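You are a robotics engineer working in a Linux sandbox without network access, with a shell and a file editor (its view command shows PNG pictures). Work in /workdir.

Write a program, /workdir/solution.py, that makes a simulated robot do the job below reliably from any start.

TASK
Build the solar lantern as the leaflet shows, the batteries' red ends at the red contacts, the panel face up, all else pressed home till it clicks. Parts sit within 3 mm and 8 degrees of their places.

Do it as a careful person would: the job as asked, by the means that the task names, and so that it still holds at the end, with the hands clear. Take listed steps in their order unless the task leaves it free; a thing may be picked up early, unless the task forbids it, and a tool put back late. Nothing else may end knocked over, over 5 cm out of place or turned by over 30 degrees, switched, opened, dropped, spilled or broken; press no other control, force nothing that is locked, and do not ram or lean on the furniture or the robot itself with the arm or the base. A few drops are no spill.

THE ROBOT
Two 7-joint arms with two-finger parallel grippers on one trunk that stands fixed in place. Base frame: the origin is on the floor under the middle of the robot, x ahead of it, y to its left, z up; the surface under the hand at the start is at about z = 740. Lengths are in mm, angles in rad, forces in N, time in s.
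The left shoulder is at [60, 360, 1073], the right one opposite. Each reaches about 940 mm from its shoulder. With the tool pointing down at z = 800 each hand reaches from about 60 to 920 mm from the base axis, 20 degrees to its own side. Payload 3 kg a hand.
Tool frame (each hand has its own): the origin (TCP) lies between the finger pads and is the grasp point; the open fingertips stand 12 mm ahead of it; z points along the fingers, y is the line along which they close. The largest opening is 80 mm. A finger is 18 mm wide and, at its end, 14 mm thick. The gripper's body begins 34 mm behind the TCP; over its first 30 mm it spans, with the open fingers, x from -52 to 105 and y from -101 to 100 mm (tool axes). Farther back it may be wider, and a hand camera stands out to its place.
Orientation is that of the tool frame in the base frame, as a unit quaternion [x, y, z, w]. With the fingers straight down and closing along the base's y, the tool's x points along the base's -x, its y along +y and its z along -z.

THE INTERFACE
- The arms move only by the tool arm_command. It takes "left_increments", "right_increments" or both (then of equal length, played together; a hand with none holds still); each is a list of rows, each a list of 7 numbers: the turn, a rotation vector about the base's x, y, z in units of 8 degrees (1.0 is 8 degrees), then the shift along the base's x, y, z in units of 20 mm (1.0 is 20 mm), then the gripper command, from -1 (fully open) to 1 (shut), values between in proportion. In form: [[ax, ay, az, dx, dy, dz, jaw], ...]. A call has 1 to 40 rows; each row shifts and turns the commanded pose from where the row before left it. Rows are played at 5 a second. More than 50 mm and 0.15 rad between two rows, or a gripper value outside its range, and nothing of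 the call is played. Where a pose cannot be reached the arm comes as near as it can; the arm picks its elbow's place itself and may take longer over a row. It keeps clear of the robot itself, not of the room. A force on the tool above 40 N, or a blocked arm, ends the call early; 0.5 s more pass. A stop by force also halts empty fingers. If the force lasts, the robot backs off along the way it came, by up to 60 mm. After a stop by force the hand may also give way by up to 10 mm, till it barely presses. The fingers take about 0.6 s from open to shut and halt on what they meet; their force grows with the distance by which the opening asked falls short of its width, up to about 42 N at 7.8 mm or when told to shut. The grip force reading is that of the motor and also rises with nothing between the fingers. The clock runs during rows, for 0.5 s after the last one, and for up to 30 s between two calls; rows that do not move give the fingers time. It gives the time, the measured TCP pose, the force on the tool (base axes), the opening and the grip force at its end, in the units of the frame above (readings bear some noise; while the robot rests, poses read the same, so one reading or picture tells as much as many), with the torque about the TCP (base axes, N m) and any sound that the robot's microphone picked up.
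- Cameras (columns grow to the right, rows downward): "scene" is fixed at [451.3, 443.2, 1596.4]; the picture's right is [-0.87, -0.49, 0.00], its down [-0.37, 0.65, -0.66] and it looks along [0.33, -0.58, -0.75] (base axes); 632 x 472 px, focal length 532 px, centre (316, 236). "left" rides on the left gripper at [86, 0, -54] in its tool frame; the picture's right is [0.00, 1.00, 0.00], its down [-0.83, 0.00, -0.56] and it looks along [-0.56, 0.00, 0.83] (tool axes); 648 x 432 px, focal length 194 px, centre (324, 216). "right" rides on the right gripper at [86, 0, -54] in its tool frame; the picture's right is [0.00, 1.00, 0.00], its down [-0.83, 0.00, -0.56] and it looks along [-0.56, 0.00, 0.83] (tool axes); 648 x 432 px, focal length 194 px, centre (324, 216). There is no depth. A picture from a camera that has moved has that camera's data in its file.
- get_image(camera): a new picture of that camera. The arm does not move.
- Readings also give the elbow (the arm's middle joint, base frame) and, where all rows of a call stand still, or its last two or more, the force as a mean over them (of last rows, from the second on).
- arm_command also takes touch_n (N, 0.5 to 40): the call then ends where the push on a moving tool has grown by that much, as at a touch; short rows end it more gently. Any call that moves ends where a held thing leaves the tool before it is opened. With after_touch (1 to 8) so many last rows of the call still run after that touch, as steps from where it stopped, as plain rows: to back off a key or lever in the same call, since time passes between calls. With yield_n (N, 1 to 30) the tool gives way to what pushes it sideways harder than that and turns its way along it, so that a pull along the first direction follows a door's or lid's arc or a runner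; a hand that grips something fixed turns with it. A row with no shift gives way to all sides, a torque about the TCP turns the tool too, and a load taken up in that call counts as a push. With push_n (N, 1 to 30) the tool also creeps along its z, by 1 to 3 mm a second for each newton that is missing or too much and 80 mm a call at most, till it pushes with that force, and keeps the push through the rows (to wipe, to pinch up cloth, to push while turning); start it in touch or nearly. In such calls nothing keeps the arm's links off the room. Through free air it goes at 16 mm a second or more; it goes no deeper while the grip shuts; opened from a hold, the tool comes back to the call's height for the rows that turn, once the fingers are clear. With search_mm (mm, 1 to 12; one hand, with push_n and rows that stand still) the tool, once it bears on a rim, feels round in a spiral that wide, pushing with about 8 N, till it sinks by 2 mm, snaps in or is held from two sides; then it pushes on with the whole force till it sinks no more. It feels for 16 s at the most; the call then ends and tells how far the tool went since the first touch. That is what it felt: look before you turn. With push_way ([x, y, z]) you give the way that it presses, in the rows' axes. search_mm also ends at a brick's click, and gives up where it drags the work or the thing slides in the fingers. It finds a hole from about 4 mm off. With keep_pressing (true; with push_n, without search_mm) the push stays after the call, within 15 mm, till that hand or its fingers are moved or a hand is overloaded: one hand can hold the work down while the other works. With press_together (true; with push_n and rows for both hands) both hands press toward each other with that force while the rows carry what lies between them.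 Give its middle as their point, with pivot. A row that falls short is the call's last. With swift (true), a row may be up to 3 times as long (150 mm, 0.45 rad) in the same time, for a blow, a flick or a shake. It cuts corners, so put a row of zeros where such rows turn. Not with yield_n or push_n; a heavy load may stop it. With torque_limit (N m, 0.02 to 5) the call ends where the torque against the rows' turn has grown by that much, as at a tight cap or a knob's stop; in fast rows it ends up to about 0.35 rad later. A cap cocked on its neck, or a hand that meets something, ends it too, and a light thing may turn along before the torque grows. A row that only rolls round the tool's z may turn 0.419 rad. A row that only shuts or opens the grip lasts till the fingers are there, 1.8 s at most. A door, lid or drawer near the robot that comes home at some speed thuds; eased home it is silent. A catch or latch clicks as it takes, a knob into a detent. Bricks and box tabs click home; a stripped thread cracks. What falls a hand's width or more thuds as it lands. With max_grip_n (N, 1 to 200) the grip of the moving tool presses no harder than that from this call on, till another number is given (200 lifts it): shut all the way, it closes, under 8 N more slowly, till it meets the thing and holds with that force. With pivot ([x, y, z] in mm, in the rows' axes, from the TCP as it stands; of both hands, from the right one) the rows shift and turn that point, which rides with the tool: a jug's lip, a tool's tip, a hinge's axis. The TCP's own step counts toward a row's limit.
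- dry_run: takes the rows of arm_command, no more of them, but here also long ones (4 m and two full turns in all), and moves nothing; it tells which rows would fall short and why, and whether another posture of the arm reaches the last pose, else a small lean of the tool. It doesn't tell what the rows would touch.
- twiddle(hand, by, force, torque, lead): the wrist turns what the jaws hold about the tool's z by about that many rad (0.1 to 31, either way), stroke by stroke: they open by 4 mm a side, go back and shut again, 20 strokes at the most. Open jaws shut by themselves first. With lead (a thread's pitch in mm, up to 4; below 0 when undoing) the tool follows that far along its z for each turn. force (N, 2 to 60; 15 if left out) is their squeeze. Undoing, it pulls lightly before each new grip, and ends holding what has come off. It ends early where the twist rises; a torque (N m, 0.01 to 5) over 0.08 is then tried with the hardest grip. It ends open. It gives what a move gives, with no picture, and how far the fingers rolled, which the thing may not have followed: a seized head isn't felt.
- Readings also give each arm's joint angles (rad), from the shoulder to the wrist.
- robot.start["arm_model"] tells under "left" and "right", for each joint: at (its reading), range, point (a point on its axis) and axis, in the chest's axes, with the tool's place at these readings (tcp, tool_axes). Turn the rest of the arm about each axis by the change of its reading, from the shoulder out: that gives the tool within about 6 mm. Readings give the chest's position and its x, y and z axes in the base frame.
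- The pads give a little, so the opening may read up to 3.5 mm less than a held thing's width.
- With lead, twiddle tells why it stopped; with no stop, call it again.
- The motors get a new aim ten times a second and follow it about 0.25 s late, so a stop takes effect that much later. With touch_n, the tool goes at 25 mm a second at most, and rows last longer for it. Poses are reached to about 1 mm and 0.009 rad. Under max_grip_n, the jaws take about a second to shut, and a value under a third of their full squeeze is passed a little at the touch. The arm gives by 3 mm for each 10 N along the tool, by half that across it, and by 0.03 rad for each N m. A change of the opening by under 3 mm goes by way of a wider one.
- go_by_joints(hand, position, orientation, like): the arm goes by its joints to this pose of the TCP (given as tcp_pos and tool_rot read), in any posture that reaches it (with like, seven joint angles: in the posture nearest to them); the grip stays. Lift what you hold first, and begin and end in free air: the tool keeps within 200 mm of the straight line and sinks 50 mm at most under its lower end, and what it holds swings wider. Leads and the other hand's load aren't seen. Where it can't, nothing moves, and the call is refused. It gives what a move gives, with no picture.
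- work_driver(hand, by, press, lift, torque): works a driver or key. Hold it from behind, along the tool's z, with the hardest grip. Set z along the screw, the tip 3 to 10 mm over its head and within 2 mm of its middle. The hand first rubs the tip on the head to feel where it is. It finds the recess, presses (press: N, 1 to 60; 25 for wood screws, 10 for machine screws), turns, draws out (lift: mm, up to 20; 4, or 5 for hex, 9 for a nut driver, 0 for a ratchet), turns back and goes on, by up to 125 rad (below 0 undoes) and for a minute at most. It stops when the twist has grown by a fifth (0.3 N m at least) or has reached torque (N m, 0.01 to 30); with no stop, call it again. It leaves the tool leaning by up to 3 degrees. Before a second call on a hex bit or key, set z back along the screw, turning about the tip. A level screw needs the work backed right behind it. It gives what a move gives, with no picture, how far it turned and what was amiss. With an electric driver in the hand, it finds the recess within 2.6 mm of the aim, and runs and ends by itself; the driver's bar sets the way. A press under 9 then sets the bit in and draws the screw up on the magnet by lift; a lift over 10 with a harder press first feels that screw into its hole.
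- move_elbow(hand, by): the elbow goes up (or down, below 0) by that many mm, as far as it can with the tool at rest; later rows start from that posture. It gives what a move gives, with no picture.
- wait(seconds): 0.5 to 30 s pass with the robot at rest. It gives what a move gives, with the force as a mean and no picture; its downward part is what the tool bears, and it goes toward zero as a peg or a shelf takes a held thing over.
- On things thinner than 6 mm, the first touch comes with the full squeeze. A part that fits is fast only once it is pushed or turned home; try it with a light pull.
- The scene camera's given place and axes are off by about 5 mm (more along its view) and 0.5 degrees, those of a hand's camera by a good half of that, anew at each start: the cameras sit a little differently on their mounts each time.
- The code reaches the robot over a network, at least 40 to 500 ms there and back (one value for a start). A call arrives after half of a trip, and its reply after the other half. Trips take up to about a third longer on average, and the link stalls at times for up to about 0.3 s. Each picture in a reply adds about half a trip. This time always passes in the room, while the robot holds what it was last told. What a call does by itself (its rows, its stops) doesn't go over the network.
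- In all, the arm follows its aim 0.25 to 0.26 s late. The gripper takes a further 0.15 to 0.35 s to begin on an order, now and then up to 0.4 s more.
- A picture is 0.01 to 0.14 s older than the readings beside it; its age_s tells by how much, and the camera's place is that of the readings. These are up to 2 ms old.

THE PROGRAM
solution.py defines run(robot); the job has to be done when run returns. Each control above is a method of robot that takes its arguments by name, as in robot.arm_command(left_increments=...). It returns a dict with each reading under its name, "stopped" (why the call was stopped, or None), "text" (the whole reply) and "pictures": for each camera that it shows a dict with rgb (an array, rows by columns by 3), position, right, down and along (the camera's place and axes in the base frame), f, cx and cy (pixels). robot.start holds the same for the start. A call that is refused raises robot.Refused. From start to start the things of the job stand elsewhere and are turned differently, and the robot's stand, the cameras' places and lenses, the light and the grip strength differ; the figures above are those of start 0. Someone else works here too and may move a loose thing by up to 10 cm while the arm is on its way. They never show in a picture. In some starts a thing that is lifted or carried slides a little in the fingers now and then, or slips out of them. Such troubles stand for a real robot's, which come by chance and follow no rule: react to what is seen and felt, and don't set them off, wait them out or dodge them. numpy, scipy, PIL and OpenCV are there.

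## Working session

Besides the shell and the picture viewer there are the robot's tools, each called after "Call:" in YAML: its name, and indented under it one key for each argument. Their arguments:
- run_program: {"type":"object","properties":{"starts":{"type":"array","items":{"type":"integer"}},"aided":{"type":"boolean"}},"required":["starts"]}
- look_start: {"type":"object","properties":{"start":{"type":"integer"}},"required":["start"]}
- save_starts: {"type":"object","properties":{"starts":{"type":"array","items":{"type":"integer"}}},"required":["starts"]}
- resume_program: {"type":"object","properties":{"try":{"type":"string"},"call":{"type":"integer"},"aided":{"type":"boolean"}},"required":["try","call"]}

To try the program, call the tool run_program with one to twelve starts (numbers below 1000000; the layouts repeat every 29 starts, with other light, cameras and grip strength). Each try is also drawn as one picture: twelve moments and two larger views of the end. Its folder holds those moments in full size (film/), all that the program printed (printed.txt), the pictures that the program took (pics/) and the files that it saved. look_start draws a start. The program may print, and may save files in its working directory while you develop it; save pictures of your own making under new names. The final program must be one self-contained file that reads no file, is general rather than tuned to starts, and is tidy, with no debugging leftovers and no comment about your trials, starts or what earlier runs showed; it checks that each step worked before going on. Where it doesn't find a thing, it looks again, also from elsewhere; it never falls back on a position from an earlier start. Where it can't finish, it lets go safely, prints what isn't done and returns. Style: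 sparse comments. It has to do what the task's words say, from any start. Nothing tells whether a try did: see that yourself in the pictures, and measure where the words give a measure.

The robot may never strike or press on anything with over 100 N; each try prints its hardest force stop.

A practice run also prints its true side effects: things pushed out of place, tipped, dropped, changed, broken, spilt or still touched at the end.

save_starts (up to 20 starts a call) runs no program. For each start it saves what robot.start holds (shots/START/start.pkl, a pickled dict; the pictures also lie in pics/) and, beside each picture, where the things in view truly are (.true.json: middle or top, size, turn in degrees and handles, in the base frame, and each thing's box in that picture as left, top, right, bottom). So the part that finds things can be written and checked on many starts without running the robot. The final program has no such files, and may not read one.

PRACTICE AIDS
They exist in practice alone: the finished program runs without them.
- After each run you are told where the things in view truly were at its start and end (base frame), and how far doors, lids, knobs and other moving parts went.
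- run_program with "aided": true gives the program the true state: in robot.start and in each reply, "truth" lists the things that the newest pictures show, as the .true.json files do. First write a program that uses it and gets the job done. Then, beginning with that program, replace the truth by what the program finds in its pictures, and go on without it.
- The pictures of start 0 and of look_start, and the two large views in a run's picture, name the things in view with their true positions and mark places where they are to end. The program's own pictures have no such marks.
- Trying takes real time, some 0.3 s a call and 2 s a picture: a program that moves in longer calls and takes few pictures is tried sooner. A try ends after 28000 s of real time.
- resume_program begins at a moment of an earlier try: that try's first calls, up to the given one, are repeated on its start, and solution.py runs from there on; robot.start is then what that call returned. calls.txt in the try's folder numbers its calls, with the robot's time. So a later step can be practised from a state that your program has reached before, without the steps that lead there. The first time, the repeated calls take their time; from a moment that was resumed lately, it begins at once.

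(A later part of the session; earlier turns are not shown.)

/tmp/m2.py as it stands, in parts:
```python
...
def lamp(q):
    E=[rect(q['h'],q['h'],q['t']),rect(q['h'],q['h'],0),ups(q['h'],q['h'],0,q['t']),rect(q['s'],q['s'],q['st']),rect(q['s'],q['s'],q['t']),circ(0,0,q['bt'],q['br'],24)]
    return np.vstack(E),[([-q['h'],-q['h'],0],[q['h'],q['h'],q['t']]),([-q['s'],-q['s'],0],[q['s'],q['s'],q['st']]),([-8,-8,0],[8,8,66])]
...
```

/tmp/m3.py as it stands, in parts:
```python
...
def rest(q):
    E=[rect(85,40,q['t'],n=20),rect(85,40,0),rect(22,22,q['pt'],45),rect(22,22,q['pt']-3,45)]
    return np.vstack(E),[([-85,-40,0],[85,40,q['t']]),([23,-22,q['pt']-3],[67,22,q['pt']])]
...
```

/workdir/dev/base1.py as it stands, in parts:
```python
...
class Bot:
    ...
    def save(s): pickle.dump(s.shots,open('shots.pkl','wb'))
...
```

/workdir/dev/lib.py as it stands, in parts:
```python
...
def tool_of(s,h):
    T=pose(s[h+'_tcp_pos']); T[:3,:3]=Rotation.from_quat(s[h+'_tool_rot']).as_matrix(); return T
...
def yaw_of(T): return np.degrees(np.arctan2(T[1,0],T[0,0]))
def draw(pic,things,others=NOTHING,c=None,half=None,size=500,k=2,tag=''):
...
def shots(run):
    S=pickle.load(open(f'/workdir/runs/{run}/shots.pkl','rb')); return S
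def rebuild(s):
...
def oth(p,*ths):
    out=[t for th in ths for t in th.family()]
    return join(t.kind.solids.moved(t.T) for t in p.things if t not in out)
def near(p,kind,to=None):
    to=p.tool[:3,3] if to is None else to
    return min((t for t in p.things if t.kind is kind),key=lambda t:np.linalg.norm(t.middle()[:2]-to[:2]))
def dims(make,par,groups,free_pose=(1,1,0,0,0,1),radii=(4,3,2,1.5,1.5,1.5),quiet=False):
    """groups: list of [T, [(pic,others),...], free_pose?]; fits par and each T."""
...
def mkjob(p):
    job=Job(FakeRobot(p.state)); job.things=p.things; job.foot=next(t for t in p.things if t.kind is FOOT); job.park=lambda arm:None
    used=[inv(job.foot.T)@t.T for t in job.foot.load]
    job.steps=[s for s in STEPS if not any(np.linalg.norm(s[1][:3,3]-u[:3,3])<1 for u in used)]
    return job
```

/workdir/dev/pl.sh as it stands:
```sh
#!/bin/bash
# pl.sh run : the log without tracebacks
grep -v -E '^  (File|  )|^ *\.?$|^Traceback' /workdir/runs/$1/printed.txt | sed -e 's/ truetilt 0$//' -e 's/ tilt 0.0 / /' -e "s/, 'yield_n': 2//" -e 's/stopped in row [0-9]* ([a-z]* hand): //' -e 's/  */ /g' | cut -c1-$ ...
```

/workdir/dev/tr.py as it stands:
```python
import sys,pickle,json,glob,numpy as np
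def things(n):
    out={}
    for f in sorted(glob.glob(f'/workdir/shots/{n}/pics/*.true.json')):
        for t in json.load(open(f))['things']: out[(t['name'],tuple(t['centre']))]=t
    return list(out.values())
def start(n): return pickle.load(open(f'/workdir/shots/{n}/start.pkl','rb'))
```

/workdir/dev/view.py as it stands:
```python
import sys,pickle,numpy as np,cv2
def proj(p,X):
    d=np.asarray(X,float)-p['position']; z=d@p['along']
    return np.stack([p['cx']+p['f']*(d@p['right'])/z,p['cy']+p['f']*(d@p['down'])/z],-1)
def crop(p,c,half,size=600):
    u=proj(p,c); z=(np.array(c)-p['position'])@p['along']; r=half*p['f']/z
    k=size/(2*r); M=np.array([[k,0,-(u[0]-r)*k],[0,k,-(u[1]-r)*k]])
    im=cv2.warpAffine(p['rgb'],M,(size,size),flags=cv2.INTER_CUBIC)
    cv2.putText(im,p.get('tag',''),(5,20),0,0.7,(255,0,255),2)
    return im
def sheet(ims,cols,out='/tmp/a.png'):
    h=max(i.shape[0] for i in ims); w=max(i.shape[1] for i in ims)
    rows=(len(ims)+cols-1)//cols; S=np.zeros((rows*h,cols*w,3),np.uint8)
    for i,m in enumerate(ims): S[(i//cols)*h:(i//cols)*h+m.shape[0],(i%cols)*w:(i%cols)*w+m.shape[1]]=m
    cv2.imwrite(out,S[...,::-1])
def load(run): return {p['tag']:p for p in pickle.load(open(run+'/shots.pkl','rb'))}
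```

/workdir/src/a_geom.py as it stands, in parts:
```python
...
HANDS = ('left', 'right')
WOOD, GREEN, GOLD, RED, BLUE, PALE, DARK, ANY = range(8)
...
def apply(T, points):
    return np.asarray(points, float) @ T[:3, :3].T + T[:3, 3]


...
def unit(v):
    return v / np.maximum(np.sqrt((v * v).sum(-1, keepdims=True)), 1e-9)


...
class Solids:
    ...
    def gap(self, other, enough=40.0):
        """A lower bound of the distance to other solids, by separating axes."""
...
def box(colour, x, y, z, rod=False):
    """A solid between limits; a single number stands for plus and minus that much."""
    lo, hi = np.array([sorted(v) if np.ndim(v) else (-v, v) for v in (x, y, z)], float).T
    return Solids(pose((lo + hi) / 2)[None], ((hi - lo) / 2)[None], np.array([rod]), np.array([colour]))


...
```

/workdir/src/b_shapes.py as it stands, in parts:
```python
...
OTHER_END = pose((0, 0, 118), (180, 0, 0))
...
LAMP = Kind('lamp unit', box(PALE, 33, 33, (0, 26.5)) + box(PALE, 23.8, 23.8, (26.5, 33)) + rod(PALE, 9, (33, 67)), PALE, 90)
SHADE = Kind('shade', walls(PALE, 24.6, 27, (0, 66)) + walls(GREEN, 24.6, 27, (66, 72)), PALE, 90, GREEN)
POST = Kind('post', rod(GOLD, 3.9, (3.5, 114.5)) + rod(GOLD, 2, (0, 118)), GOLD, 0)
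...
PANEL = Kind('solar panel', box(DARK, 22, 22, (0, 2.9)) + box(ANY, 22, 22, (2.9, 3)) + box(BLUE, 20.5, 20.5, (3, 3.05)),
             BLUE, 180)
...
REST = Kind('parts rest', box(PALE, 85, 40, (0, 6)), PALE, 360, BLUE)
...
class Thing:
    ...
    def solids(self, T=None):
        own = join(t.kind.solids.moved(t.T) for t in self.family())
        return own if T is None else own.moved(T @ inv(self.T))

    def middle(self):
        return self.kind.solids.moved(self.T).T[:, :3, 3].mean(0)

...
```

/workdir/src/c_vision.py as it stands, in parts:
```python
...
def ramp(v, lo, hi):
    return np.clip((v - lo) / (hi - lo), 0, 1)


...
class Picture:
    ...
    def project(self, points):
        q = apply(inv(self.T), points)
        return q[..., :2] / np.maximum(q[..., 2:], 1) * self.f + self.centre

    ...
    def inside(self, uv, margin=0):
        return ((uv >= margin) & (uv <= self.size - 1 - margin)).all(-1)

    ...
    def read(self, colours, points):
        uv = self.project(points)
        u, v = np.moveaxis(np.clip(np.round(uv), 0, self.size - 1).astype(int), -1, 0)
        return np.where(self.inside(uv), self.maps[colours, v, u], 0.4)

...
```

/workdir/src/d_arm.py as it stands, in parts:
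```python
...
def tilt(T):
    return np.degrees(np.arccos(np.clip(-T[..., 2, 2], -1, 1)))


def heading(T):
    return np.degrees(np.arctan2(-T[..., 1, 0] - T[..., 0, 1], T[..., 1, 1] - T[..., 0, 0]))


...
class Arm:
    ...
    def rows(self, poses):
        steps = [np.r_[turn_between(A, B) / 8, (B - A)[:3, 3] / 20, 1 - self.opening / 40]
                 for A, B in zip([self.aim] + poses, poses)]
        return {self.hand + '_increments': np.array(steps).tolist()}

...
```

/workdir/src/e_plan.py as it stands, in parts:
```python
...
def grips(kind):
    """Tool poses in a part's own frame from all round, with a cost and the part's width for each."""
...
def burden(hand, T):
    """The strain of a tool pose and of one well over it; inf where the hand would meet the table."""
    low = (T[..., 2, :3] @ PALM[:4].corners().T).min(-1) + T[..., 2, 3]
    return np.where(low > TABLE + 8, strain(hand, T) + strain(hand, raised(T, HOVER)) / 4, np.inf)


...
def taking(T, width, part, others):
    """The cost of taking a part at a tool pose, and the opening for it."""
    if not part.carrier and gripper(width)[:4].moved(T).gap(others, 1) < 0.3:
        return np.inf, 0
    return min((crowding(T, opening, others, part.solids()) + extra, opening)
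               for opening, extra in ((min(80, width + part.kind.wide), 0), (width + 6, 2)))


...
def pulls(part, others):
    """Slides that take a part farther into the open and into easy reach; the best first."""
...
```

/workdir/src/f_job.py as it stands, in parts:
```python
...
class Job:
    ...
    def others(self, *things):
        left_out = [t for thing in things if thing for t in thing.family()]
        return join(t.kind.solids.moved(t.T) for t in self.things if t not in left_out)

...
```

View /tmp/a.png

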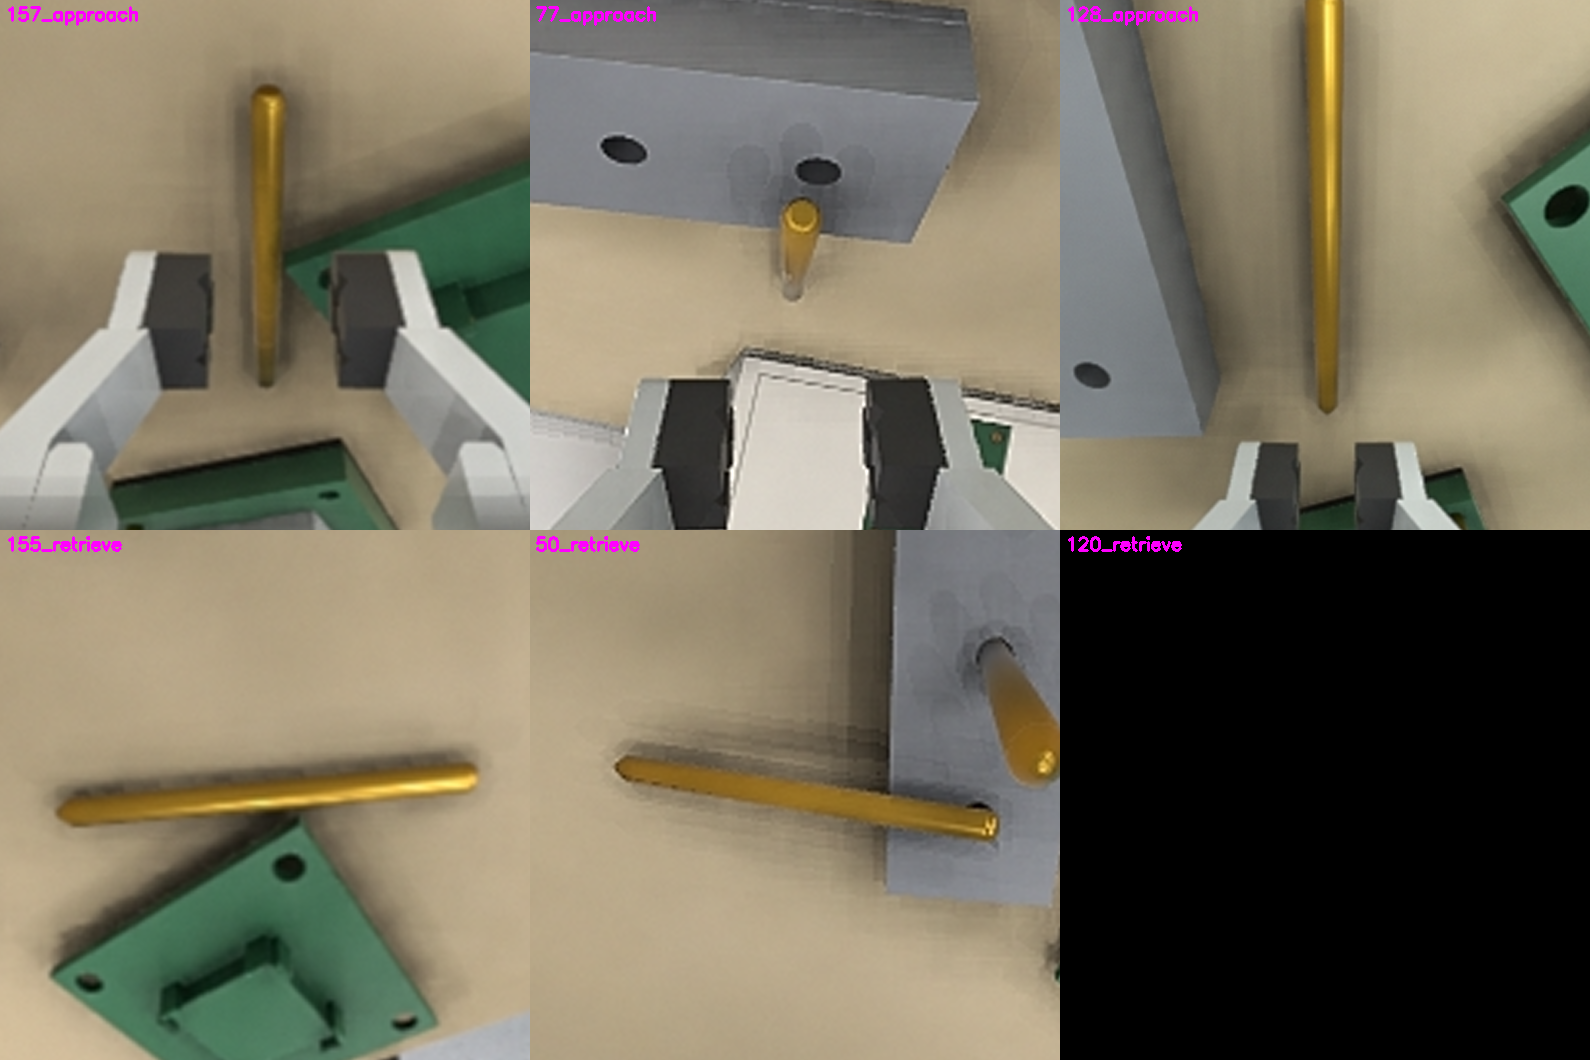

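```bash
cd /workdir; export OMP_NUM_THREADS=1; dev/pl.sh 033_start24 150 | awk '/PLAN shade/{n++} n==1' | head -12; cat > /tmp/a.py <<'E'
exec(open('/workdir/dev/lib.py').read())
from PIL import Image
for run in ('033_start24','033_start5'):
    S=shots(run)
    k=[i for i,s in enumerate(S) if any(h and n=='shade' for n,T,c,h in s['things'])][0]
    for s in S[k-9:k+1]:
        st=s['state']; print(s['tag'],s['call'],s['cam'],st['left_tcp_pos'],st['left_joint angles'],round(heading(tool_of(st,'left'))),st['left_elbow'])
S=shots('033_start3'); ims=[]
k=[i for i,s in enumerate(S) if 'retrieve' in s['tag'] and i>85]
for i in k[:4]:
    p=rebuild(S[i]); t=[t for t in p.truth if 'solar' in t['name']]; ims.append(draw(p,[],c=np.array([631,63,756.]),half=60,size=400,tag=p.tag))
S=shots('030_start25'); 
r=[]
for s in S[-22:]:
    p=rebuild(s); rest=near(p,REST); c=apply(rest.T,(45,0,10)); u=p.project(c[None])[0]
    if p.inside(u,30) and (near(p,PANEL).carrier is not rest): r.append((np.linalg.norm(p.eye-c),p,c))
for d,p,c in sorted(r,key=lambda r:r[0])[:2]: ims.append(draw(p,[],c=c,half=60,size=400,tag=p.tag))
S=shots('033_start5'); k=[i for i,s in enumerate(S) if 'retrieve' in s['tag'] and i>85]
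for i in k[:8-len(ims)]:
    p=rebuild(S[i]); ims.append(draw(p,[],c=np.array([686,95,756.]),half=60,size=400,tag=p.tag))
Image.fromarray(np.vstack([np.hstack(ims[i:i+4]) for i in (0,4)])).save('/tmp/a.png')
E
python3 /tmp/a.py
```

```text
[302|345] PLAN shade left last=True cost 6.3 lean 15 then 15 tilted 0 to [ 736.3 -103.8 782. ] call 156
[307|350] pic 41 sure 0.82 shade at [799.8 151. 776. ] yaw 3.1 ERR [-0.2 0. 0. ] yaw -0.9
[309|352] pic 42 sure 0.70 shade at [799.7 150.8 776. ] yaw 1.6 ERR [-0.3 -0.2 0. ] yaw -2.4
[310|354] #162 l {'touch_n': 4} at [799.3, 150.7, 805.6] F [0.2, -0.1, -0.7] w 69.8 
[320|361] TROUBLE in carry the left arm fell short
the left arm fell short; trying again
[325|366] TROUBLE in carry the left arm fell short
the left arm fell short; trying again
[330|379] #176 l {'touch_n': 2.5} at [799.4, 151.5, 802.8] F [-0.8, -0.5, -0.8] w 54.0 touch; 
[350|390] UNFOLD left [0.218, -0.489, -0.38, 2.698, -0.229, 0.911, 0.016]
[374|431] tumbled 0.84 pic 46 from [802. 152.2 786.8] shade at [799.6 151.8 777.1] yaw 176.6 ERR [-0.4 -0.2 1.1] yaw -0.4
[374|433] hunt 0.81 shade at [799.6 151.8 776. ] yaw -3.4 ERR [-0.4 -0.2 0. ] yaw -0.4
40_insert 145 left [786.3, 89.1, 864.6] [2.838, -1.379, -1.943, 1.051, -0.869, 1.23, -1.258] -105 [383.7, 379.3, 1103.8]
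41_approach 158 left [801.0, 152.3, 899.6] [2.716, -1.248, -1.988, 1.19, -0.883, 1.169, -0.951] -87 [376.5, 418.4, 1140.9]
42_approach 160 left [799.5, 149.9, 840.2] [2.733, -1.326, -2.032, 1.187, -0.925, 1.094, -0.953] -87 [380.5, 420.3, 1113.2]
43_retrieve 187 left [799.4, 152.3, 889.9] [0.293, 0.913, -0.03, 1.138, 0.023, 1.087, -3.391] 150 [350.6, 274.6, 1201.8]
44_retrieve 190 left [799.5, 151.1, 889.7] [0.407, 0.93, -0.209, 1.126, 0.185, 1.103, -2.419] -150 [343.5, 255.8, 1199.2]
45_retrieve 193 left [756.6, 193.5, 889.9] [0.628, 0.792, -0.513, 1.468, 0.431, 0.997, -0.775] -45 [305.4, 230.9, 1244.2]
46_retrieve 196 left [799.1, 151.3, 889.9] [0.932, 1.012, -0.843, 1.424, 0.595, 0.768, 0.586] 30 [287.4, 156.2, 1196.3]
47_approach 199 left [799.8, 151.7, 900.5] [0.773, 0.883, -0.648, 1.44, 0.609, 0.757, -0.079] -3 [301.1, 194.9, 1225.2]
48_approach 201 left [799.0, 152.1, 842.3] [0.737, 0.967, -0.586, 1.429, 0.639, 0.672, -0.094] -3 [312.8, 192.7, 1194.9]
49_carry 210 left [736.8, -104.6, 909.1] [0.717, 1.018, -0.265, 0.981, 0.466, 1.0, -0.895] -73 [307.9, 172.9, 1174.8]
46_insert 172 left [780.6, 97.0, 865.0] [2.758, -1.279, -2.026, 1.251, -0.836, 1.042, -0.963] -90 [375.7, 407.6, 1131.7]
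47_approach 185 left [899.1, 204.1, 899.7] [2.859, -1.386, -1.946, 0.909, -1.536, 1.119, 0.923] 15 [384.9, 372.4, 1099.6]
48_approach 187 left [899.3, 201.0, 840.9] [2.859, -1.59, -1.74, 0.857, -1.817, 1.152, 0.923] 15 [385.5, 370.7, 1053.1]
49_retrieve 224 left [839.0, 306.8, 890.4] [0.094, 0.988, -0.045, 1.0, 0.038, 1.157, -0.991] -60 [367.6, 333.5, 1178.4]
50_retrieve 227 left [900.4, 204.1, 924.5] [0.248, 1.056, -0.131, 0.904, 0.18, 0.845, -0.15] -15 [367.6, 294.0, 1155.2]
51_retrieve 230 left [782.8, 172.1, 891.2] [0.45, 0.843, -0.278, 1.293, 0.237, 1.033, 0.403] 15 [333.1, 256.8, 1226.1]
52_retrieve 233 left [855.9, 161.3, 890.8] [0.562, 1.115, -0.503, 0.939, 0.154, 0.993, 1.073] 45 [348.0, 224.7, 1147.5]
53_approach 236 left [901.3, 202.5, 899.4] [0.49, 1.121, -0.476, 0.983, 0.087, 0.71, 0.757] 27 [357.5, 243.9, 1143.6]
54_approach 238 left [899.8, 200.6, 841.7] [0.478, 1.225, -0.469, 0.937, 0.087, 0.661, 0.801] 27 [365.9, 245.6, 1110.7]
55_carry 246 left [781.9, -100.7, 909.1] [0.757, 1.019, -0.271, 1.103, -0.024, 0.567, 0.527] -9 [303.0, 159.6, 1170.5]
```

View /tmp/a.png

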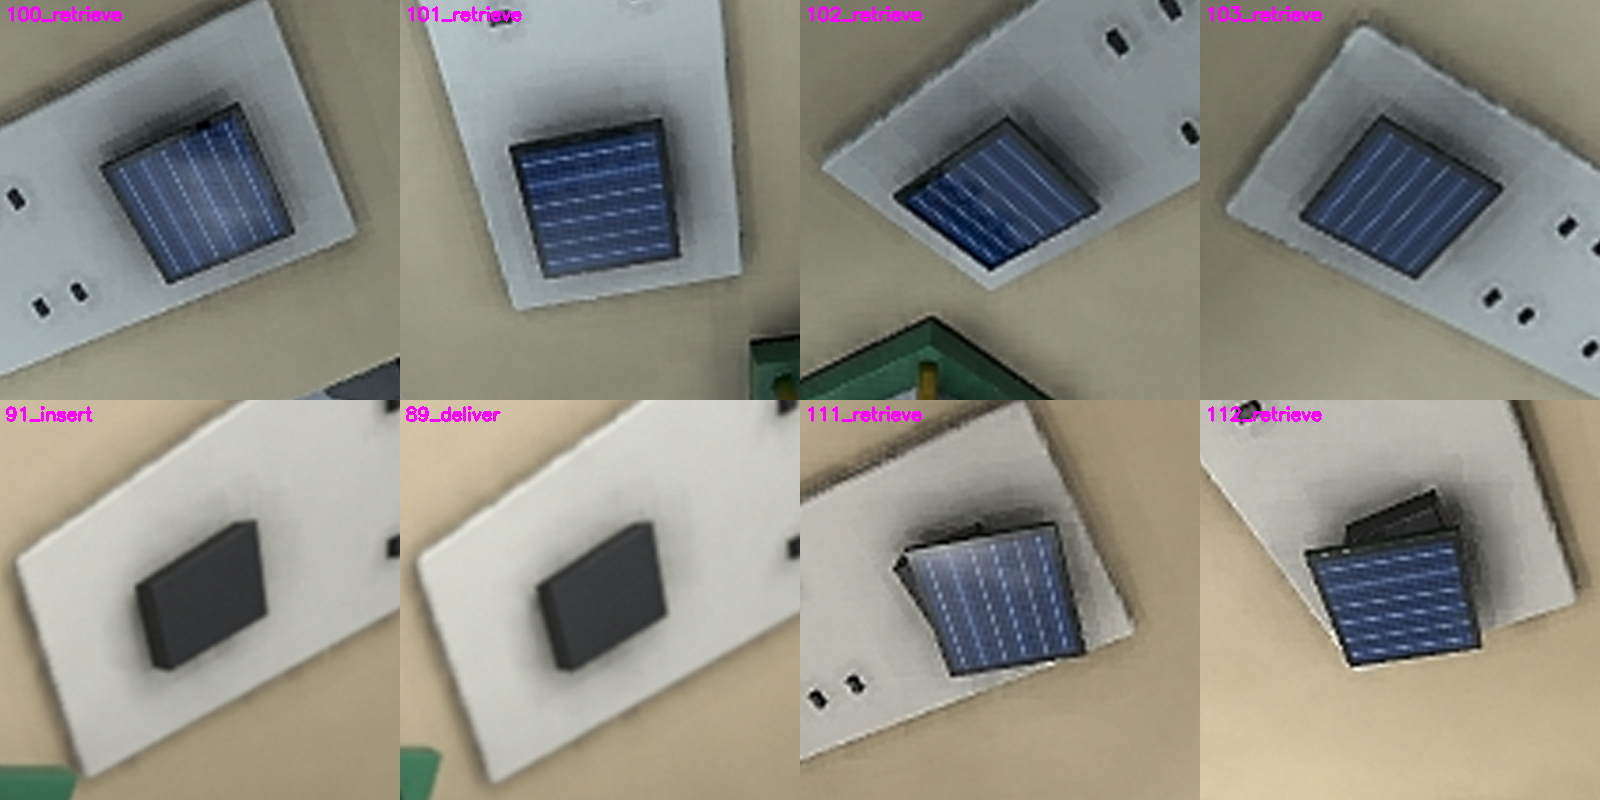

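```bash
cd /workdir; export OMP_NUM_THREADS=1; cat > /tmp/a.py <<'E'
exec(open('/workdir/dev/lib.py').read())
from PIL import Image
groups=[]
for run in ('030_start25','030_start26','030_start27','030_start28','030_start32'):
    S=shots(run); g=[]
    for s in S[-18:]:
        p=rebuild(s); rest=near(p,REST); c=apply(rest.T,(45,0,10)); u=p.project(c[None])[0]
        if p.inside(u,30) and (near(p,PANEL).carrier is not rest) and np.linalg.norm(p.eye-c)<330: g.append((p,oth(p,rest)))
    if g: groups.append([rest.T,g[:6]])
make=lambda q: box(PALE,85,40,(0,6))+box(DARK,(q['x']-q['a'],q['x']+q['a']),q['b'],(6,q['h']))
dims(make,dict(x=45,a=16,b=16,h=15),groups,quiet=True)
# rectified top view of the empty rest
ims=[]
for T,g in groups[:3]:
    p=min((p for p,_ in g),key=lambda p:np.linalg.norm(p.eye-T[:3,3]))
    x,y=np.meshgrid(np.arange(-90,90,.25),np.arange(-45,45,.25)); P=apply(T,np.stack([x,y,0*x+7],-1).reshape(-1,3))
    im=cv2.remap(p.rgb,p.project(P).astype(np.float32).reshape(*x.shape,2),None,cv2.INTER_CUBIC)
    for v in range(-80,90,10): cv2.line(im,(int((v+90)*4),0),(int((v+90)*4),8),(255,0,0))
    ims.append(im)
Image.fromarray(np.vstack(ims)).save('/tmp/a.png')
S=shots('033_start9'); p=rebuild(S[-1]); job=mkjob(p); lamp=near(p,LAMP)
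for t in p.things[:3]+[lamp,near(p,SHADE)]: print(t.kind.name,t.T[:3,3],round(yaw_of(t.T)))
o=job.others(lamp); print('gap',lamp.solids().gap(o),'pulls',pulls(lamp,o)[:3])
G,c,w=grips(LAMP); P=lamp.T@G
for h in HANDS:
    b=burden(h,P); ok=np.isfinite(b)&(np.abs(P[:,2,1])<.75); print(h,ok.sum(),[(round(tilt(P[i])),round(heading(P[i])),round(b[i],1),taking(P[i],w[i],lamp,o)[0]) for i in np.nonzero(ok)[0][np.argsort(b[ok])][:60:6]])
E
python3 /tmp/a.py
```

```text
med 0.28 2278 x=44.69±0.04 a=13.80±0.03 b=13.65±0.03 h=14.89±0.05
leaflet [937.12 123.99 740.  ] -80
foot [704.85 -75.85 740.01] -106
parts rest [636.68 147.15 740.  ] -76
lamp unit [899.87 -37.42 740.  ] -29
shade [755.46 194.22 740.  ] 75
gap 18.374631881239893 pulls [array([-77.78, -77.78,   0.  ]), array([-95.26, -55.  ,   0.  ]), array([-95.26,  55.  ,   0.  ])]
left 0 []
right 0 []
```

View /tmp/a.png

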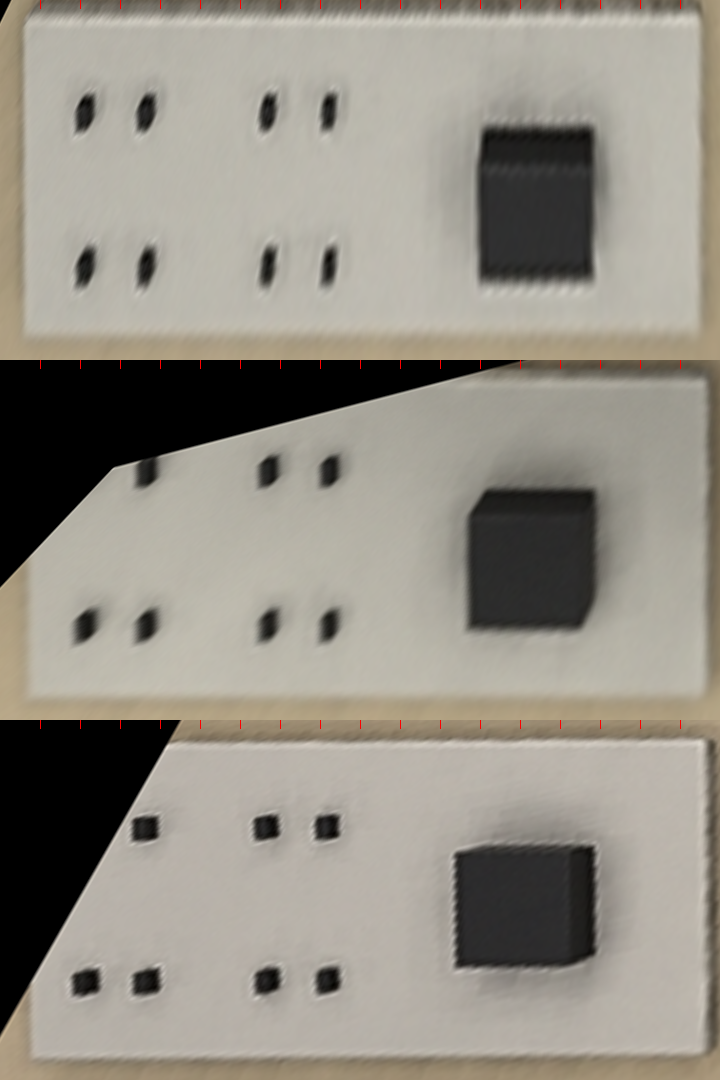

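```bash
cd /workdir; export OMP_NUM_THREADS=1; dev/pl.sh 033_start9 150 | awk '/PLAN lamp/{n++} n>=1' | head -9; dev/pl.sh 033_start24 170 | awk '/DEVDROP post/{n++} n>=1' | grep -v -E "hunt|tumbled|dry|held|foot|watch" | head -64 | cut -c1-140
```

```text
[168|180] PLAN lamp unit right last=True cost 8.4 lean 20 then 20 tilted 0 to [704.8 -75.9 756. ] call 84
[174|184] pic 24 sure 0.97 lamp unit at [843.3 -29.9 774. ] yaw 70.8 ERR [-0.7 0.1 -0. ] yaw -0.2
[176|186] pic 25 sure 0.97 lamp unit at [843.5 -29.6 774. ] yaw 70.9 ERR [-0.5 0.4 -0. ] yaw -0.1
[178|188] #90 r {'touch_n': 4} at [844.8, -30.7, 799.1] F [0.2, 0.4, -0.9] w 38.7 
[186|193] DEVDROP lamp unit 0 7 [807.3 -42.4 853. ]
the lamp unit slipped out; trying again
[229|251] tumbled 0.87 pic 33 from [893. -37. 759.2] lamp unit at [900. -37.6 773.8] yaw -119.4 tilt 1.1 ERR [ 0. -0.6 -0.2] yaw -0.4
[229|253] hunt 0.94 lamp unit at [899.9 -37.4 774. ] yaw -29.4 ERR [-0.1 -0.4 -0. ] yaw -0.4
[229|253] RETRIEVED lamp unit at [899.9 -37.4 774. ] yaw -29.4 ERR [-0.1 -0.4 -0. ] yaw -0.4
[472|530] DEVDROP post 10 15 [ 789.8 -156.8 992. ]
the post slipped out; trying again
[495|558] RETRIEVED post at [ 766.2 -191.7 754.3] yaw 28.3 tilt 82.2 ERR [ 0.2 -0.7 1.3] yaw 0.0 truetilt 81
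[495|567] NOPLAN
[525|585] #267 r {'touch_n': 2} at [750.7, -237.6, 765.3] F [0.5, -1.2, 0.6] w 0.0 touch;
[531|592] #268 r {'push_n': 2.5} at [701.9, -321.1, 754.2] F [1.0, 3.0, 3.5] w 0.0 
[540|593] #269 r {'push_n': 2.5} at [696.7, -333.7, 756.5] F [0.1, 0.5, 0.1] w 0.0 
[588|648] RETRIEVED post at [ 762.5 -191.9 753.6] yaw 69.8 tilt 80.9 ERR [0.5 0.1 0.6] yaw 0.0 truetilt 81
[588|648] RAKED True
[588|659] NOPLAN
[621|684] #301 r {'touch_n': 2} at [751.4, -238.4, 765.1] F [-0.2, -0.3, 0.6] w 0.1 touch;
[627|689] #302 r {'push_n': 2.5} at [716.6, -299.0, 754.1] F [-0.1, 2.4, 4.4] w 0.1 
[660|720] RETRIEVED post at [ 760. -194.1 752.6] yaw 100.1 tilt 100.2 ERR [ 1. -0.1 -0.4] yaw -0.0 truetilt 81
[660|720] RAKED True
[660|729] NOPLAN
[691|751] #321 r {'touch_n': 2} at [750.4, -241.0, 765.0] F [-0.9, -0.2, 0.6] w 0.1 touch;
[696|757] #322 r {'push_n': 2.5} at [714.9, -301.3, 754.4] F [-1.1, 1.3, 3.5] w 0.1 
[730|785] RETRIEVED post at [ 758.2 -196.5 752.5] yaw 79.8 tilt 80.4 ERR [ 0.2 0.5 -0.5] yaw 0.0 truetilt 81
[730|785] RAKED True
[730|794] NOPLAN
[760|813] #341 r {'touch_n': 2} at [749.4, -243.1, 765.1] F [-0.2, 0.2, 0.4] w 0.1 touch;
[765|818] #342 r {'push_n': 2.5} at [714.3, -303.6, 754.4] F [-0.7, 2.2, 3.3] w 0.1 
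[797|846] RETRIEVED post at [ 758.2 -199.9 754.6] yaw 89.1 tilt 81.1 ERR [ 1.2 -0.9 2.6] yaw 0.0 truetilt 81
[797|846] RAKED True
[797|857] NOPLAN
[826|880] #361 r {'touch_n': 2} at [748.4, -248.8, 762.1] F [0.0, -0.1, -0.9] w 0.0 touch;
[833|888] #362 r {'push_n': 2.5} at [724.0, -344.2, 754.3] F [-0.6, 2.4, 3.0] w 0.0 
[841|889] #363 r {'push_n': 2.5} at [719.6, -356.0, 755.2] F [0.1, -0.1, 0.0] w 0.0 
[869|920] RETRIEVED post at [ 756.9 -202.4 752.3] yaw 125.5 tilt 81.5 ERR [-0.1 0.6 0.3] yaw -0.0 truetilt 82
[869|920] RAKED True
[869|930] NOPLAN
[898|952] #382 r {'touch_n': 2} at [747.7, -253.0, 761.8] F [-0.6, 0.0, 0.5] w 0.0 touch;
[903|961] #383 r {'push_n': 2.5} at [723.4, -348.0, 754.2] F [0.1, 2.8, 3.3] w 0.0 
[912|962] #384 r {'push_n': 2.5} at [719.7, -360.5, 754.2] F [-0.5, -0.3, -0.1] w 0.0 
[939|993] RETRIEVED post at [ 755.4 -205.4 752.7] yaw 130.7 tilt 82.2 ERR [ 0.4 -0.4 0.7] yaw -0.0 truetilt 82
[939|993] RAKED True
[939|1006] NOPLAN
[972|1033] #403 r {'touch_n': 2} at [755.2, -204.4, 770.5] F [1.0, 0.5, 0.4] w 0.0 touch;
[977|1039] #404 r {'push_n': 2.5} at [720.4, -264.8, 752.2] F [1.2, 1.4, 1.2] w 0.0 
[1009|1071] RETRIEVED post at [ 757.8 -214.1 743.9] yaw 85.3 tilt 90.0 ERR [ 0.8 -0.1 -0.1] yaw -0.0 truetilt 90
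[1009|1071] RAKED True
[1027|1084] PLAN post right last=True cost 2.4 lean 0 then 0 tilted 0 to [ 788.5 -130.9 744. ] call 423
[1031|1088] pic 94 sure 0.80 post holder at [ 805.3 -314.8 752.5] yaw 84.4 ERR [-0.7 0.2 0.5] yaw 0.4
[1032|1090] pic 95 sure 0.82 post holder at [ 805.6 -315.3 752.5] yaw 84.4 ERR [-0.4 -0.3 0.5] yaw 0.4
[1033|1091] #429 r {'touch_n': 4} at [803.8, -334.9, 851.5] F [0.4, 0.6, 0.3] w 21.6 
[1058|1127] #444 r {'touch_n': 3} at [788.0, -131.5, 847.5] F [1.3, -0.1, -1.5] w 7.4 snap touch;
[1062|1131] #445 r {'push_n': 10} at [788.2, -131.4, 847.5] F [-0.6, -1.6, 9.3] w 7.4 
[1064|1135] #446 r {'push_n': 1} at [788.2, -131.5, 847.5] F [-0.2, -0.1, 0.3] w 7.4 
[1076|1142] FILLED post snaps 5 pops 0
[1081|1148] PLAN post right last=True cost 2.5 lean 0 then 0 tilted 0 to [763.7 -51.2 744. ] call 453
[1086|1153] pic 101 sure 0.81 post holder at [ 805.6 -315.3 752.5] yaw 84.4 ERR [-0.4 -0.3 0.5] yaw 0.4
[1087|1155] pic 102 sure 0.81 post holder at [ 805.8 -315.4 752.5] yaw 84.4 ERR [-0.2 -0.4 0.5] yaw 0.4
[1088|1157] #459 r {'touch_n': 4} at [808.5, -295.3, 851.6] F [0.4, 0.0, 0.4] w 22.3 
[1110|1190] #473 r {'touch_n': 3} at [764.0, -51.6, 859.2] F [0.2, 0.1, 0.7] w 6.6 snap touch;
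[1113|1194] #474 r {'push_n': 10} at [763.9, -51.6, 859.2] F [-0.5, -0.5, 8.8] w 6.6 
[1116|1197] #475 r {'push_n': 1} at [763.3, -51.4, 859.0] F [-2.1, 1.7, 0.3] w 6.6 
[1126|1203] FILLED post snaps 6 pops 0
[1131|1208] PLAN post right last=True cost 2.1 lean 0 then 0 tilted 0 to [ 707.9 -156.3 744. ] call 482
[1135|1212] pic 108 sure 0.83 post holder at [ 805.9 -315.2 752.5] yaw 84.8 ERR [-0.1 -0.2 0.5] yaw 0.8
[1136|1214] pic 109 sure 0.80 post holder at [ 805.6 -315.3 752.5] yaw 84.4 ERR [-0.4 -0.3 0.5] yaw 0.4
[1138|1217] #488 r {'touch_n': 4} at [811.4, -255.5, 851.6] F [-0.2, -0.5, 0.6] w 22.0 
[1158|1244] #502 r {'touch_n': 3} at [707.5, -156.0, 858.5] F [0.1, -0.7, -0.6] w 7.5 touch; 
[1159|1247] #503 r {'push_n': 10} at [707.8, -156.1, 848.0] F [0.0, -1.1, 7.4] w 7.5 snap 
[1162|1250] #504 r {'push_n': 1} at [707.4, -156.2, 848.0] F [0.1, -0.8, 0.6] w 7.5 
```

```bash
cd /workdir; export OMP_NUM_THREADS=1; cat > /tmp/tip.py <<'E'
exec(open('/workdir/dev/lib.py').read())
from PIL import Image
import pickle
cases=[]
for run in ('033_start10','033_start24','033_start8','033_start3','033_start5')+tuple(f'029_start{n}' for n in (16,19,20,21,22,23)):
    S=shots(run); i=0
    while i<len(S):
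        j=i
        while j<len(S) and 'retrieve' in S[j]['tag']: j+=1
        if j>i and j<len(S):
            p=rebuild(S[j]); posts=[t for t in p.things if t.kind is POST and not t.carrier and t is not p.held]
            if posts and j-i>=2:
                pics=[rebuild(s) for s in S[max(i,j-4):j]]
                if np.linalg.norm(pics[-1].eye-posts[0].middle())<330: cases.append((run,i,posts[0].T,pics,oth(p,posts[0])))
        i=j+1
print(len(cases)); rows=[]
s,l=np.meshgrid(np.arange(-5,14,.25),np.arange(-7,7.1,.25))
for run,i,T,pics,o in cases[::2][:14]:
    row=[]
    for p in (pics*2)[:4]:
        for E in (T,T@OTHER_END):
            side=unit(np.cross(E[:3,2],E[:3,3]-p.eye)); P=E[:3,3]+s[...,None]*E[:3,2]+l[...,None]*side
            im=cv2.remap(p.rgb,p.project(P.reshape(-1,3)).astype(np.float32).reshape(*s.shape,2),None,cv2.INTER_CUBIC)
            row.append(cv2.resize(im if E is T else im[:,::-1],None,fx=1.6,fy=1.6))
        row.append(255+0*row[-1][:,:8])
    rows.append(np.hstack(row)); print(run,i,T[:3,3],T[:3,2])
Image.fromarray(np.vstack(rows)).save('/tmp/a.png')
E
python3 /tmp/tip.py
```

```text
22
033_start10 52 [ 645.39 -275.53  743.9 ] [0.42 0.91 0.  ]
033_start10 108 [ 693.6  -169.52  743.9 ] [-0.41 -0.91 -0.  ]
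033_start10 152 [ 692.63 -168.49  743.9 ] [-0.41 -0.91 -0.  ]
033_start10 196 [ 694.37 -163.87  743.9 ] [-0.41 -0.91 -0.  ]
033_start24 115 [ 740.09 -329.54  743.09] [0.11 0.99 0.01]
033_start24 140 [ 660.56 -169.5   743.9 ] [-0.89  0.45  0.  ]
033_start24 160 [ 660.43 -170.35  743.9 ] [-0.9   0.44 -0.  ]
033_start24 176 [ 661.04 -168.88  743.9 ] [-0.9   0.43  0.  ]
033_start8 85 [ 673.66 -158.64  746.04] [0.05 0.02 1.  ]
033_start5 64 [ 817.15 -411.59  745.64] [-0. -0.  1.]
029_start21 72 [ 813.35 -377.3   763.71] [-0.21 -0.    0.98]
```

View /tmp/a.png

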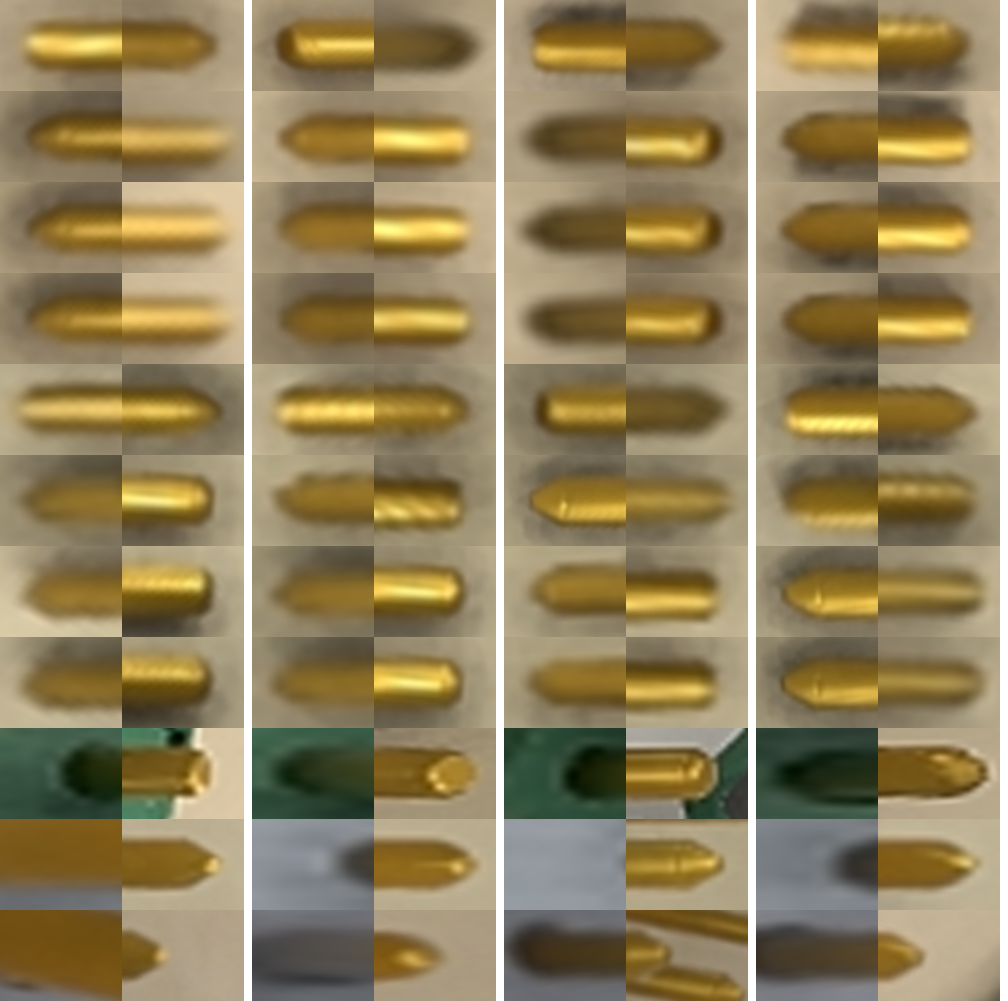

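```bash
cd /workdir; export OMP_NUM_THREADS=1; sed -i '/^print(len(cases)); rows/,$d' /tmp/tip.py; cat >> /tmp/tip.py <<'E'
def point(E, pic):
    s, across = np.mgrid[-5:14:0.5, -7:7.1:0.5]
    view = unit(E[:3, 3] - pic.eye); side = np.cross(E[:3, 2], view)
    P = E[:3, 3] + s[..., None] * E[:3, 2] + across[..., None] * unit(side)
    patch = cv2.remap(pic.image, pic.project(P).astype(np.float32), None, cv2.INTER_CUBIC)
    ds, da = np.gradient(patch, axis=(0, 1))
    out=[]
    for length,tip in ((1.3,2.7),(6,.8)):
        best=0
        for shift in np.arange(-2.5,2.6,.5):
            k=np.linspace(0,7,15); r=np.minimum(4,tip+(4-tip)*k/length); n=np.stack([-(4-tip)/length*(k<length),1+0*k],1); n=unit(n)
            pts=[(k+shift,r,n),(k+shift,-r,n*(1,-1)),(0*k[:5]+shift,np.linspace(-tip,tip,5),np.tile((1.,0),(5,1)))]
            tot=[]
            for a,b,n in pts:
                i=np.round((a+5)*2).astype(int); j=np.round((b+7)*2).astype(int)
                tot+=list(np.linalg.norm(ds[i,j]*n[:,:1]+da[i,j]*n[:,1:],axis=1))
            best=max(best,np.mean(tot))
        out.append(best)
    y=(patch[...,1]-patch[...,2])/(patch[...,1]+4); w=np.clip(y-np.median(y[:3]),0,None).sum(1); w/=w[-8:].mean()
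    taper=(ramp(w,.1,.3)*ramp(-w,-.9,-.7)).sum()/2
    B=patch[...,2]; w=np.clip(np.median(B[:, [0,-1]],1)[:,None]-B,0,None).sum(1); w/=w[-8:].mean()
    return np.log(out[1]/out[0]),taper,np.linalg.norm(side),np.linalg.norm(E[:3,3]-pic.eye)
for run,i,T,pics,o in cases:
    if abs(T[2,2])>.7: continue
    R=np.array([[point(E,p) for p in pics] for E in (T,T@OTHER_END)])
    W=R[...,2]**6/R[...,3]**2; m=(R[...,:2]*W[...,None]).sum(1)/W.sum(1)[:,None]
    print(run,i,T[:3,2],'edge',m[:,0],'taper',m[:,1],'|',R[0,:,0],R[1,:,0],R[0,:,1].round(1),R[1,:,1].round(1))
E
python3 /tmp/tip.py
```

```text
033_start10 52 [0.42 0.91 0.  ] edge [-0.06  0.14] taper [2.25 3.43] | [ 0.05  0.12 -0.14 -0.25] [0.03 0.   0.14 0.23] [3.  1.5 1.9 3.5] [3.5 3.7 3.5 3.4]/tmp/tip.py:34: RuntimeWarning: invalid value encountered in divide
  y=(patch[...,1]-patch[...,2])/(patch[...,1]+4); w=np.clip(y-np.median(y[:3]),0,None).sum(1); w/=w[-8:].mean()
/tmp/tip.py:36: RuntimeWarning: invalid value encountered in divide
  B=patch[...,2]; w=np.clip(np.median(B[:, [0,-1]],1)[:,None]-B,0,None).sum(1); w/=w[-8:].mean()
Traceback (most recent call last):
  File "/tmp/tip.py", line 40, in <module>
    R=np.array([[point(E,p) for p in pics] for E in (T,T@OTHER_END)])
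                 ~~~~~^^^^^
  File "/tmp/tip.py", line 37, in point
    return np.log(out[1]/out[0]),taper,np.linalg.norm(side),np.linalg.norm(E[:3,3]-pic.eye)
                  ~~~~~~^~~~~~~
ZeroDivisionError: division by zero
```

```bash
cd /workdir; export OMP_NUM_THREADS=1; sed -i 's/    patch = cv2.remap(pic.image, pic.project(P)/    if not pic.inside(pic.project(P)).all(): return 0,0,0,1\n&/' /tmp/tip.py; python3 /tmp/tip.py 2>&1 | grep -v -i warn
```

```text
033_start10 52 [0.42 0.91 0.  ] edge [-0.06  0.14] taper [2.25 3.43] | [ 0.05  0.12 -0.14 -0.25] [0.03 0.   0.14 0.23] [3.  1.5 1.9 3.5] [3.5 3.7 3.5 3.4]
033_start10 75 [0.42 0.91 0.  ] edge [-0.06 -0.  ] taper [2.86 4.  ] | [ 0.11  0.   -0.04 -0.14] [ 0.    0.   -0.09  0.02] [3.  0.  2.8 2.8] [0.  0.  3.9 4. ]
033_start10 108 [-0.41 -0.91 -0.  ] edge [0.11 0.19] taper [3.28 2.39] | [ 0.01  0.15 -0.    0.17] [0.35 0.35 0.25 0.02] [3.6 3.3 4.8 2.9] [5.6 3.  1.4 2.2]
033_start10 130 [-0.41 -0.91 -0.  ] edge [0.11 0.12] taper [3.32 2.57] | [0.02 0.22 0.08 0.08] [-0.19  0.34  0.22 -0.06] [3.5 3.2 4.3 3.2] [4.3 3.3 1.5 2.4]
033_start10 152 [-0.41 -0.91 -0.  ] edge [0.08 0.09] taper [3.35 2.55] | [0.06 0.1  0.06 0.08] [-0.17  0.16  0.11  0.05] [3.4 3.3 5.1 3.2] [5.1 2.8 1.9 2.4]
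033_start10 174 [-0.41 -0.91 -0.  ] edge [0.1  0.06] taper [3.3  2.82] | [0.02 0.14 0.05 0.15] [-0.29  0.08  0.2   0.  ] [3.5 3.3 4.  3.1] [4.6 3.4 2.6 2.3]
033_start10 196 [-0.41 -0.91 -0.  ] edge [0.07 0.04] taper [3.43 2.82] | [0.01 0.13 0.04 0.08] [-0.18  0.1   0.11 -0.01] [3.8 3.2 4.4 3.2] [4.7 3.3 2.5 2.4]
033_start24 58 [0.1  0.99 0.  ] edge [ 0.35 -0.05] taper [2.73 3.23] | [-0.06  0.2   0.51  0.56] [-0.02 -0.39 -0.12  0.05] [3.8 2.5 2.3 4. ] [2.9 3.8 3.4 3.6]
033_start24 115 [0.11 0.99 0.01] edge [0.01 0.19] taper [2.63 3.56] | [-0.15 -0.14  0.21 -0.02] [ 0.29  0.09 -0.02  0.24] [4.7 3.1 2.8 2.2] [3.8 3.3 4.7 3.6]
033_start24 134 [-0.89  0.45  0.  ] edge [ 0.15 -0.05] taper [3.19 3.  ] | [ 0.22 -0.03  0.25  0.1 ] [ 0.16 -0.31 -0.19  0.03] [4.3 3.7 2.9 3.1] [2.6 2.3 5.  4.8]
033_start24 140 [-0.89  0.45  0.  ] edge [ 0.23 -0.16] taper [3.37 2.47] | [0.16 0.04 0.25 0.3 ] [-0.12 -0.12 -0.35 -0.36] [4.2 3.7 3.1 3.5] [1.8 2.4 4.9 3.8]
033_start24 152 [-0.89  0.45  0.  ] edge [ 0.18 -0.07] taper [3.45 2.85] | [0.02 0.17 0.03 0.28] [-0.18  0.15 -0.22 -0.23] [4.1 5.3 3.5 3. ] [2.8 2.8 2.5 5.6]
033_start24 160 [-0.9   0.44 -0.  ] edge [0.05 0.01] taper [3.3  2.62] | [-0.09  0.13 -0.12  0.13] [-0.2   0.26 -0.02 -0.5 ] [3.9 4.  3.4 3.1] [2.9 2.3 2.4 5. ]
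033_start24 168 [-0.9   0.43  0.  ] edge [ 0.13 -0.14] taper [3.39 2.38] | [ 0.07  0.12 -0.04  0.22] [-0.21 -0.   -0.24 -0.25] [4.3 4.3 3.6 3. ] [2.4 2.  2.4 5.5]
033_start24 176 [-0.9   0.43  0.  ] edge [ 0.15 -0.03] taper [3.45 2.53] | [-0.18  0.19  0.07  0.23] [-0.03  0.12 -0.2  -0.33] [4.1 4.5 3.7 3.1] [2.7 2.1 2.6 5.2]
033_start8 47 [-0.85 -0.42  0.31] edge [ 0.23 -0.21] taper [3.29 2.45] | [ 0.25  0.24 -0.31 -0.47] [-0.34 -0.15 -0.11 -0.12] [ 3.1  3.3 13.3  6.7] [2.4 2.4 4.8 2.6]
029_start16 75 [0.66 0.75 0.  ] edge [0.42 0.15] taper [3.4  3.37] | [0.21 0.17 0.1  0.68] [0.18 0.03 0.1  0.12] [3.3 3.9 4.2 3.2] [3.2 6.  6.4 3.4]
029_start23 77 [ 0.06  1.   -0.  ] edge [ 0.13 -0.2 ] taper [3.08 3.86] | [-0.02  0.29  0.01 -0.09] [-0.24 -0.17 -0.14 -0.12] [4.1 3.3 2.6 1.7] [3.9 3.8 3.9 3.1]
```

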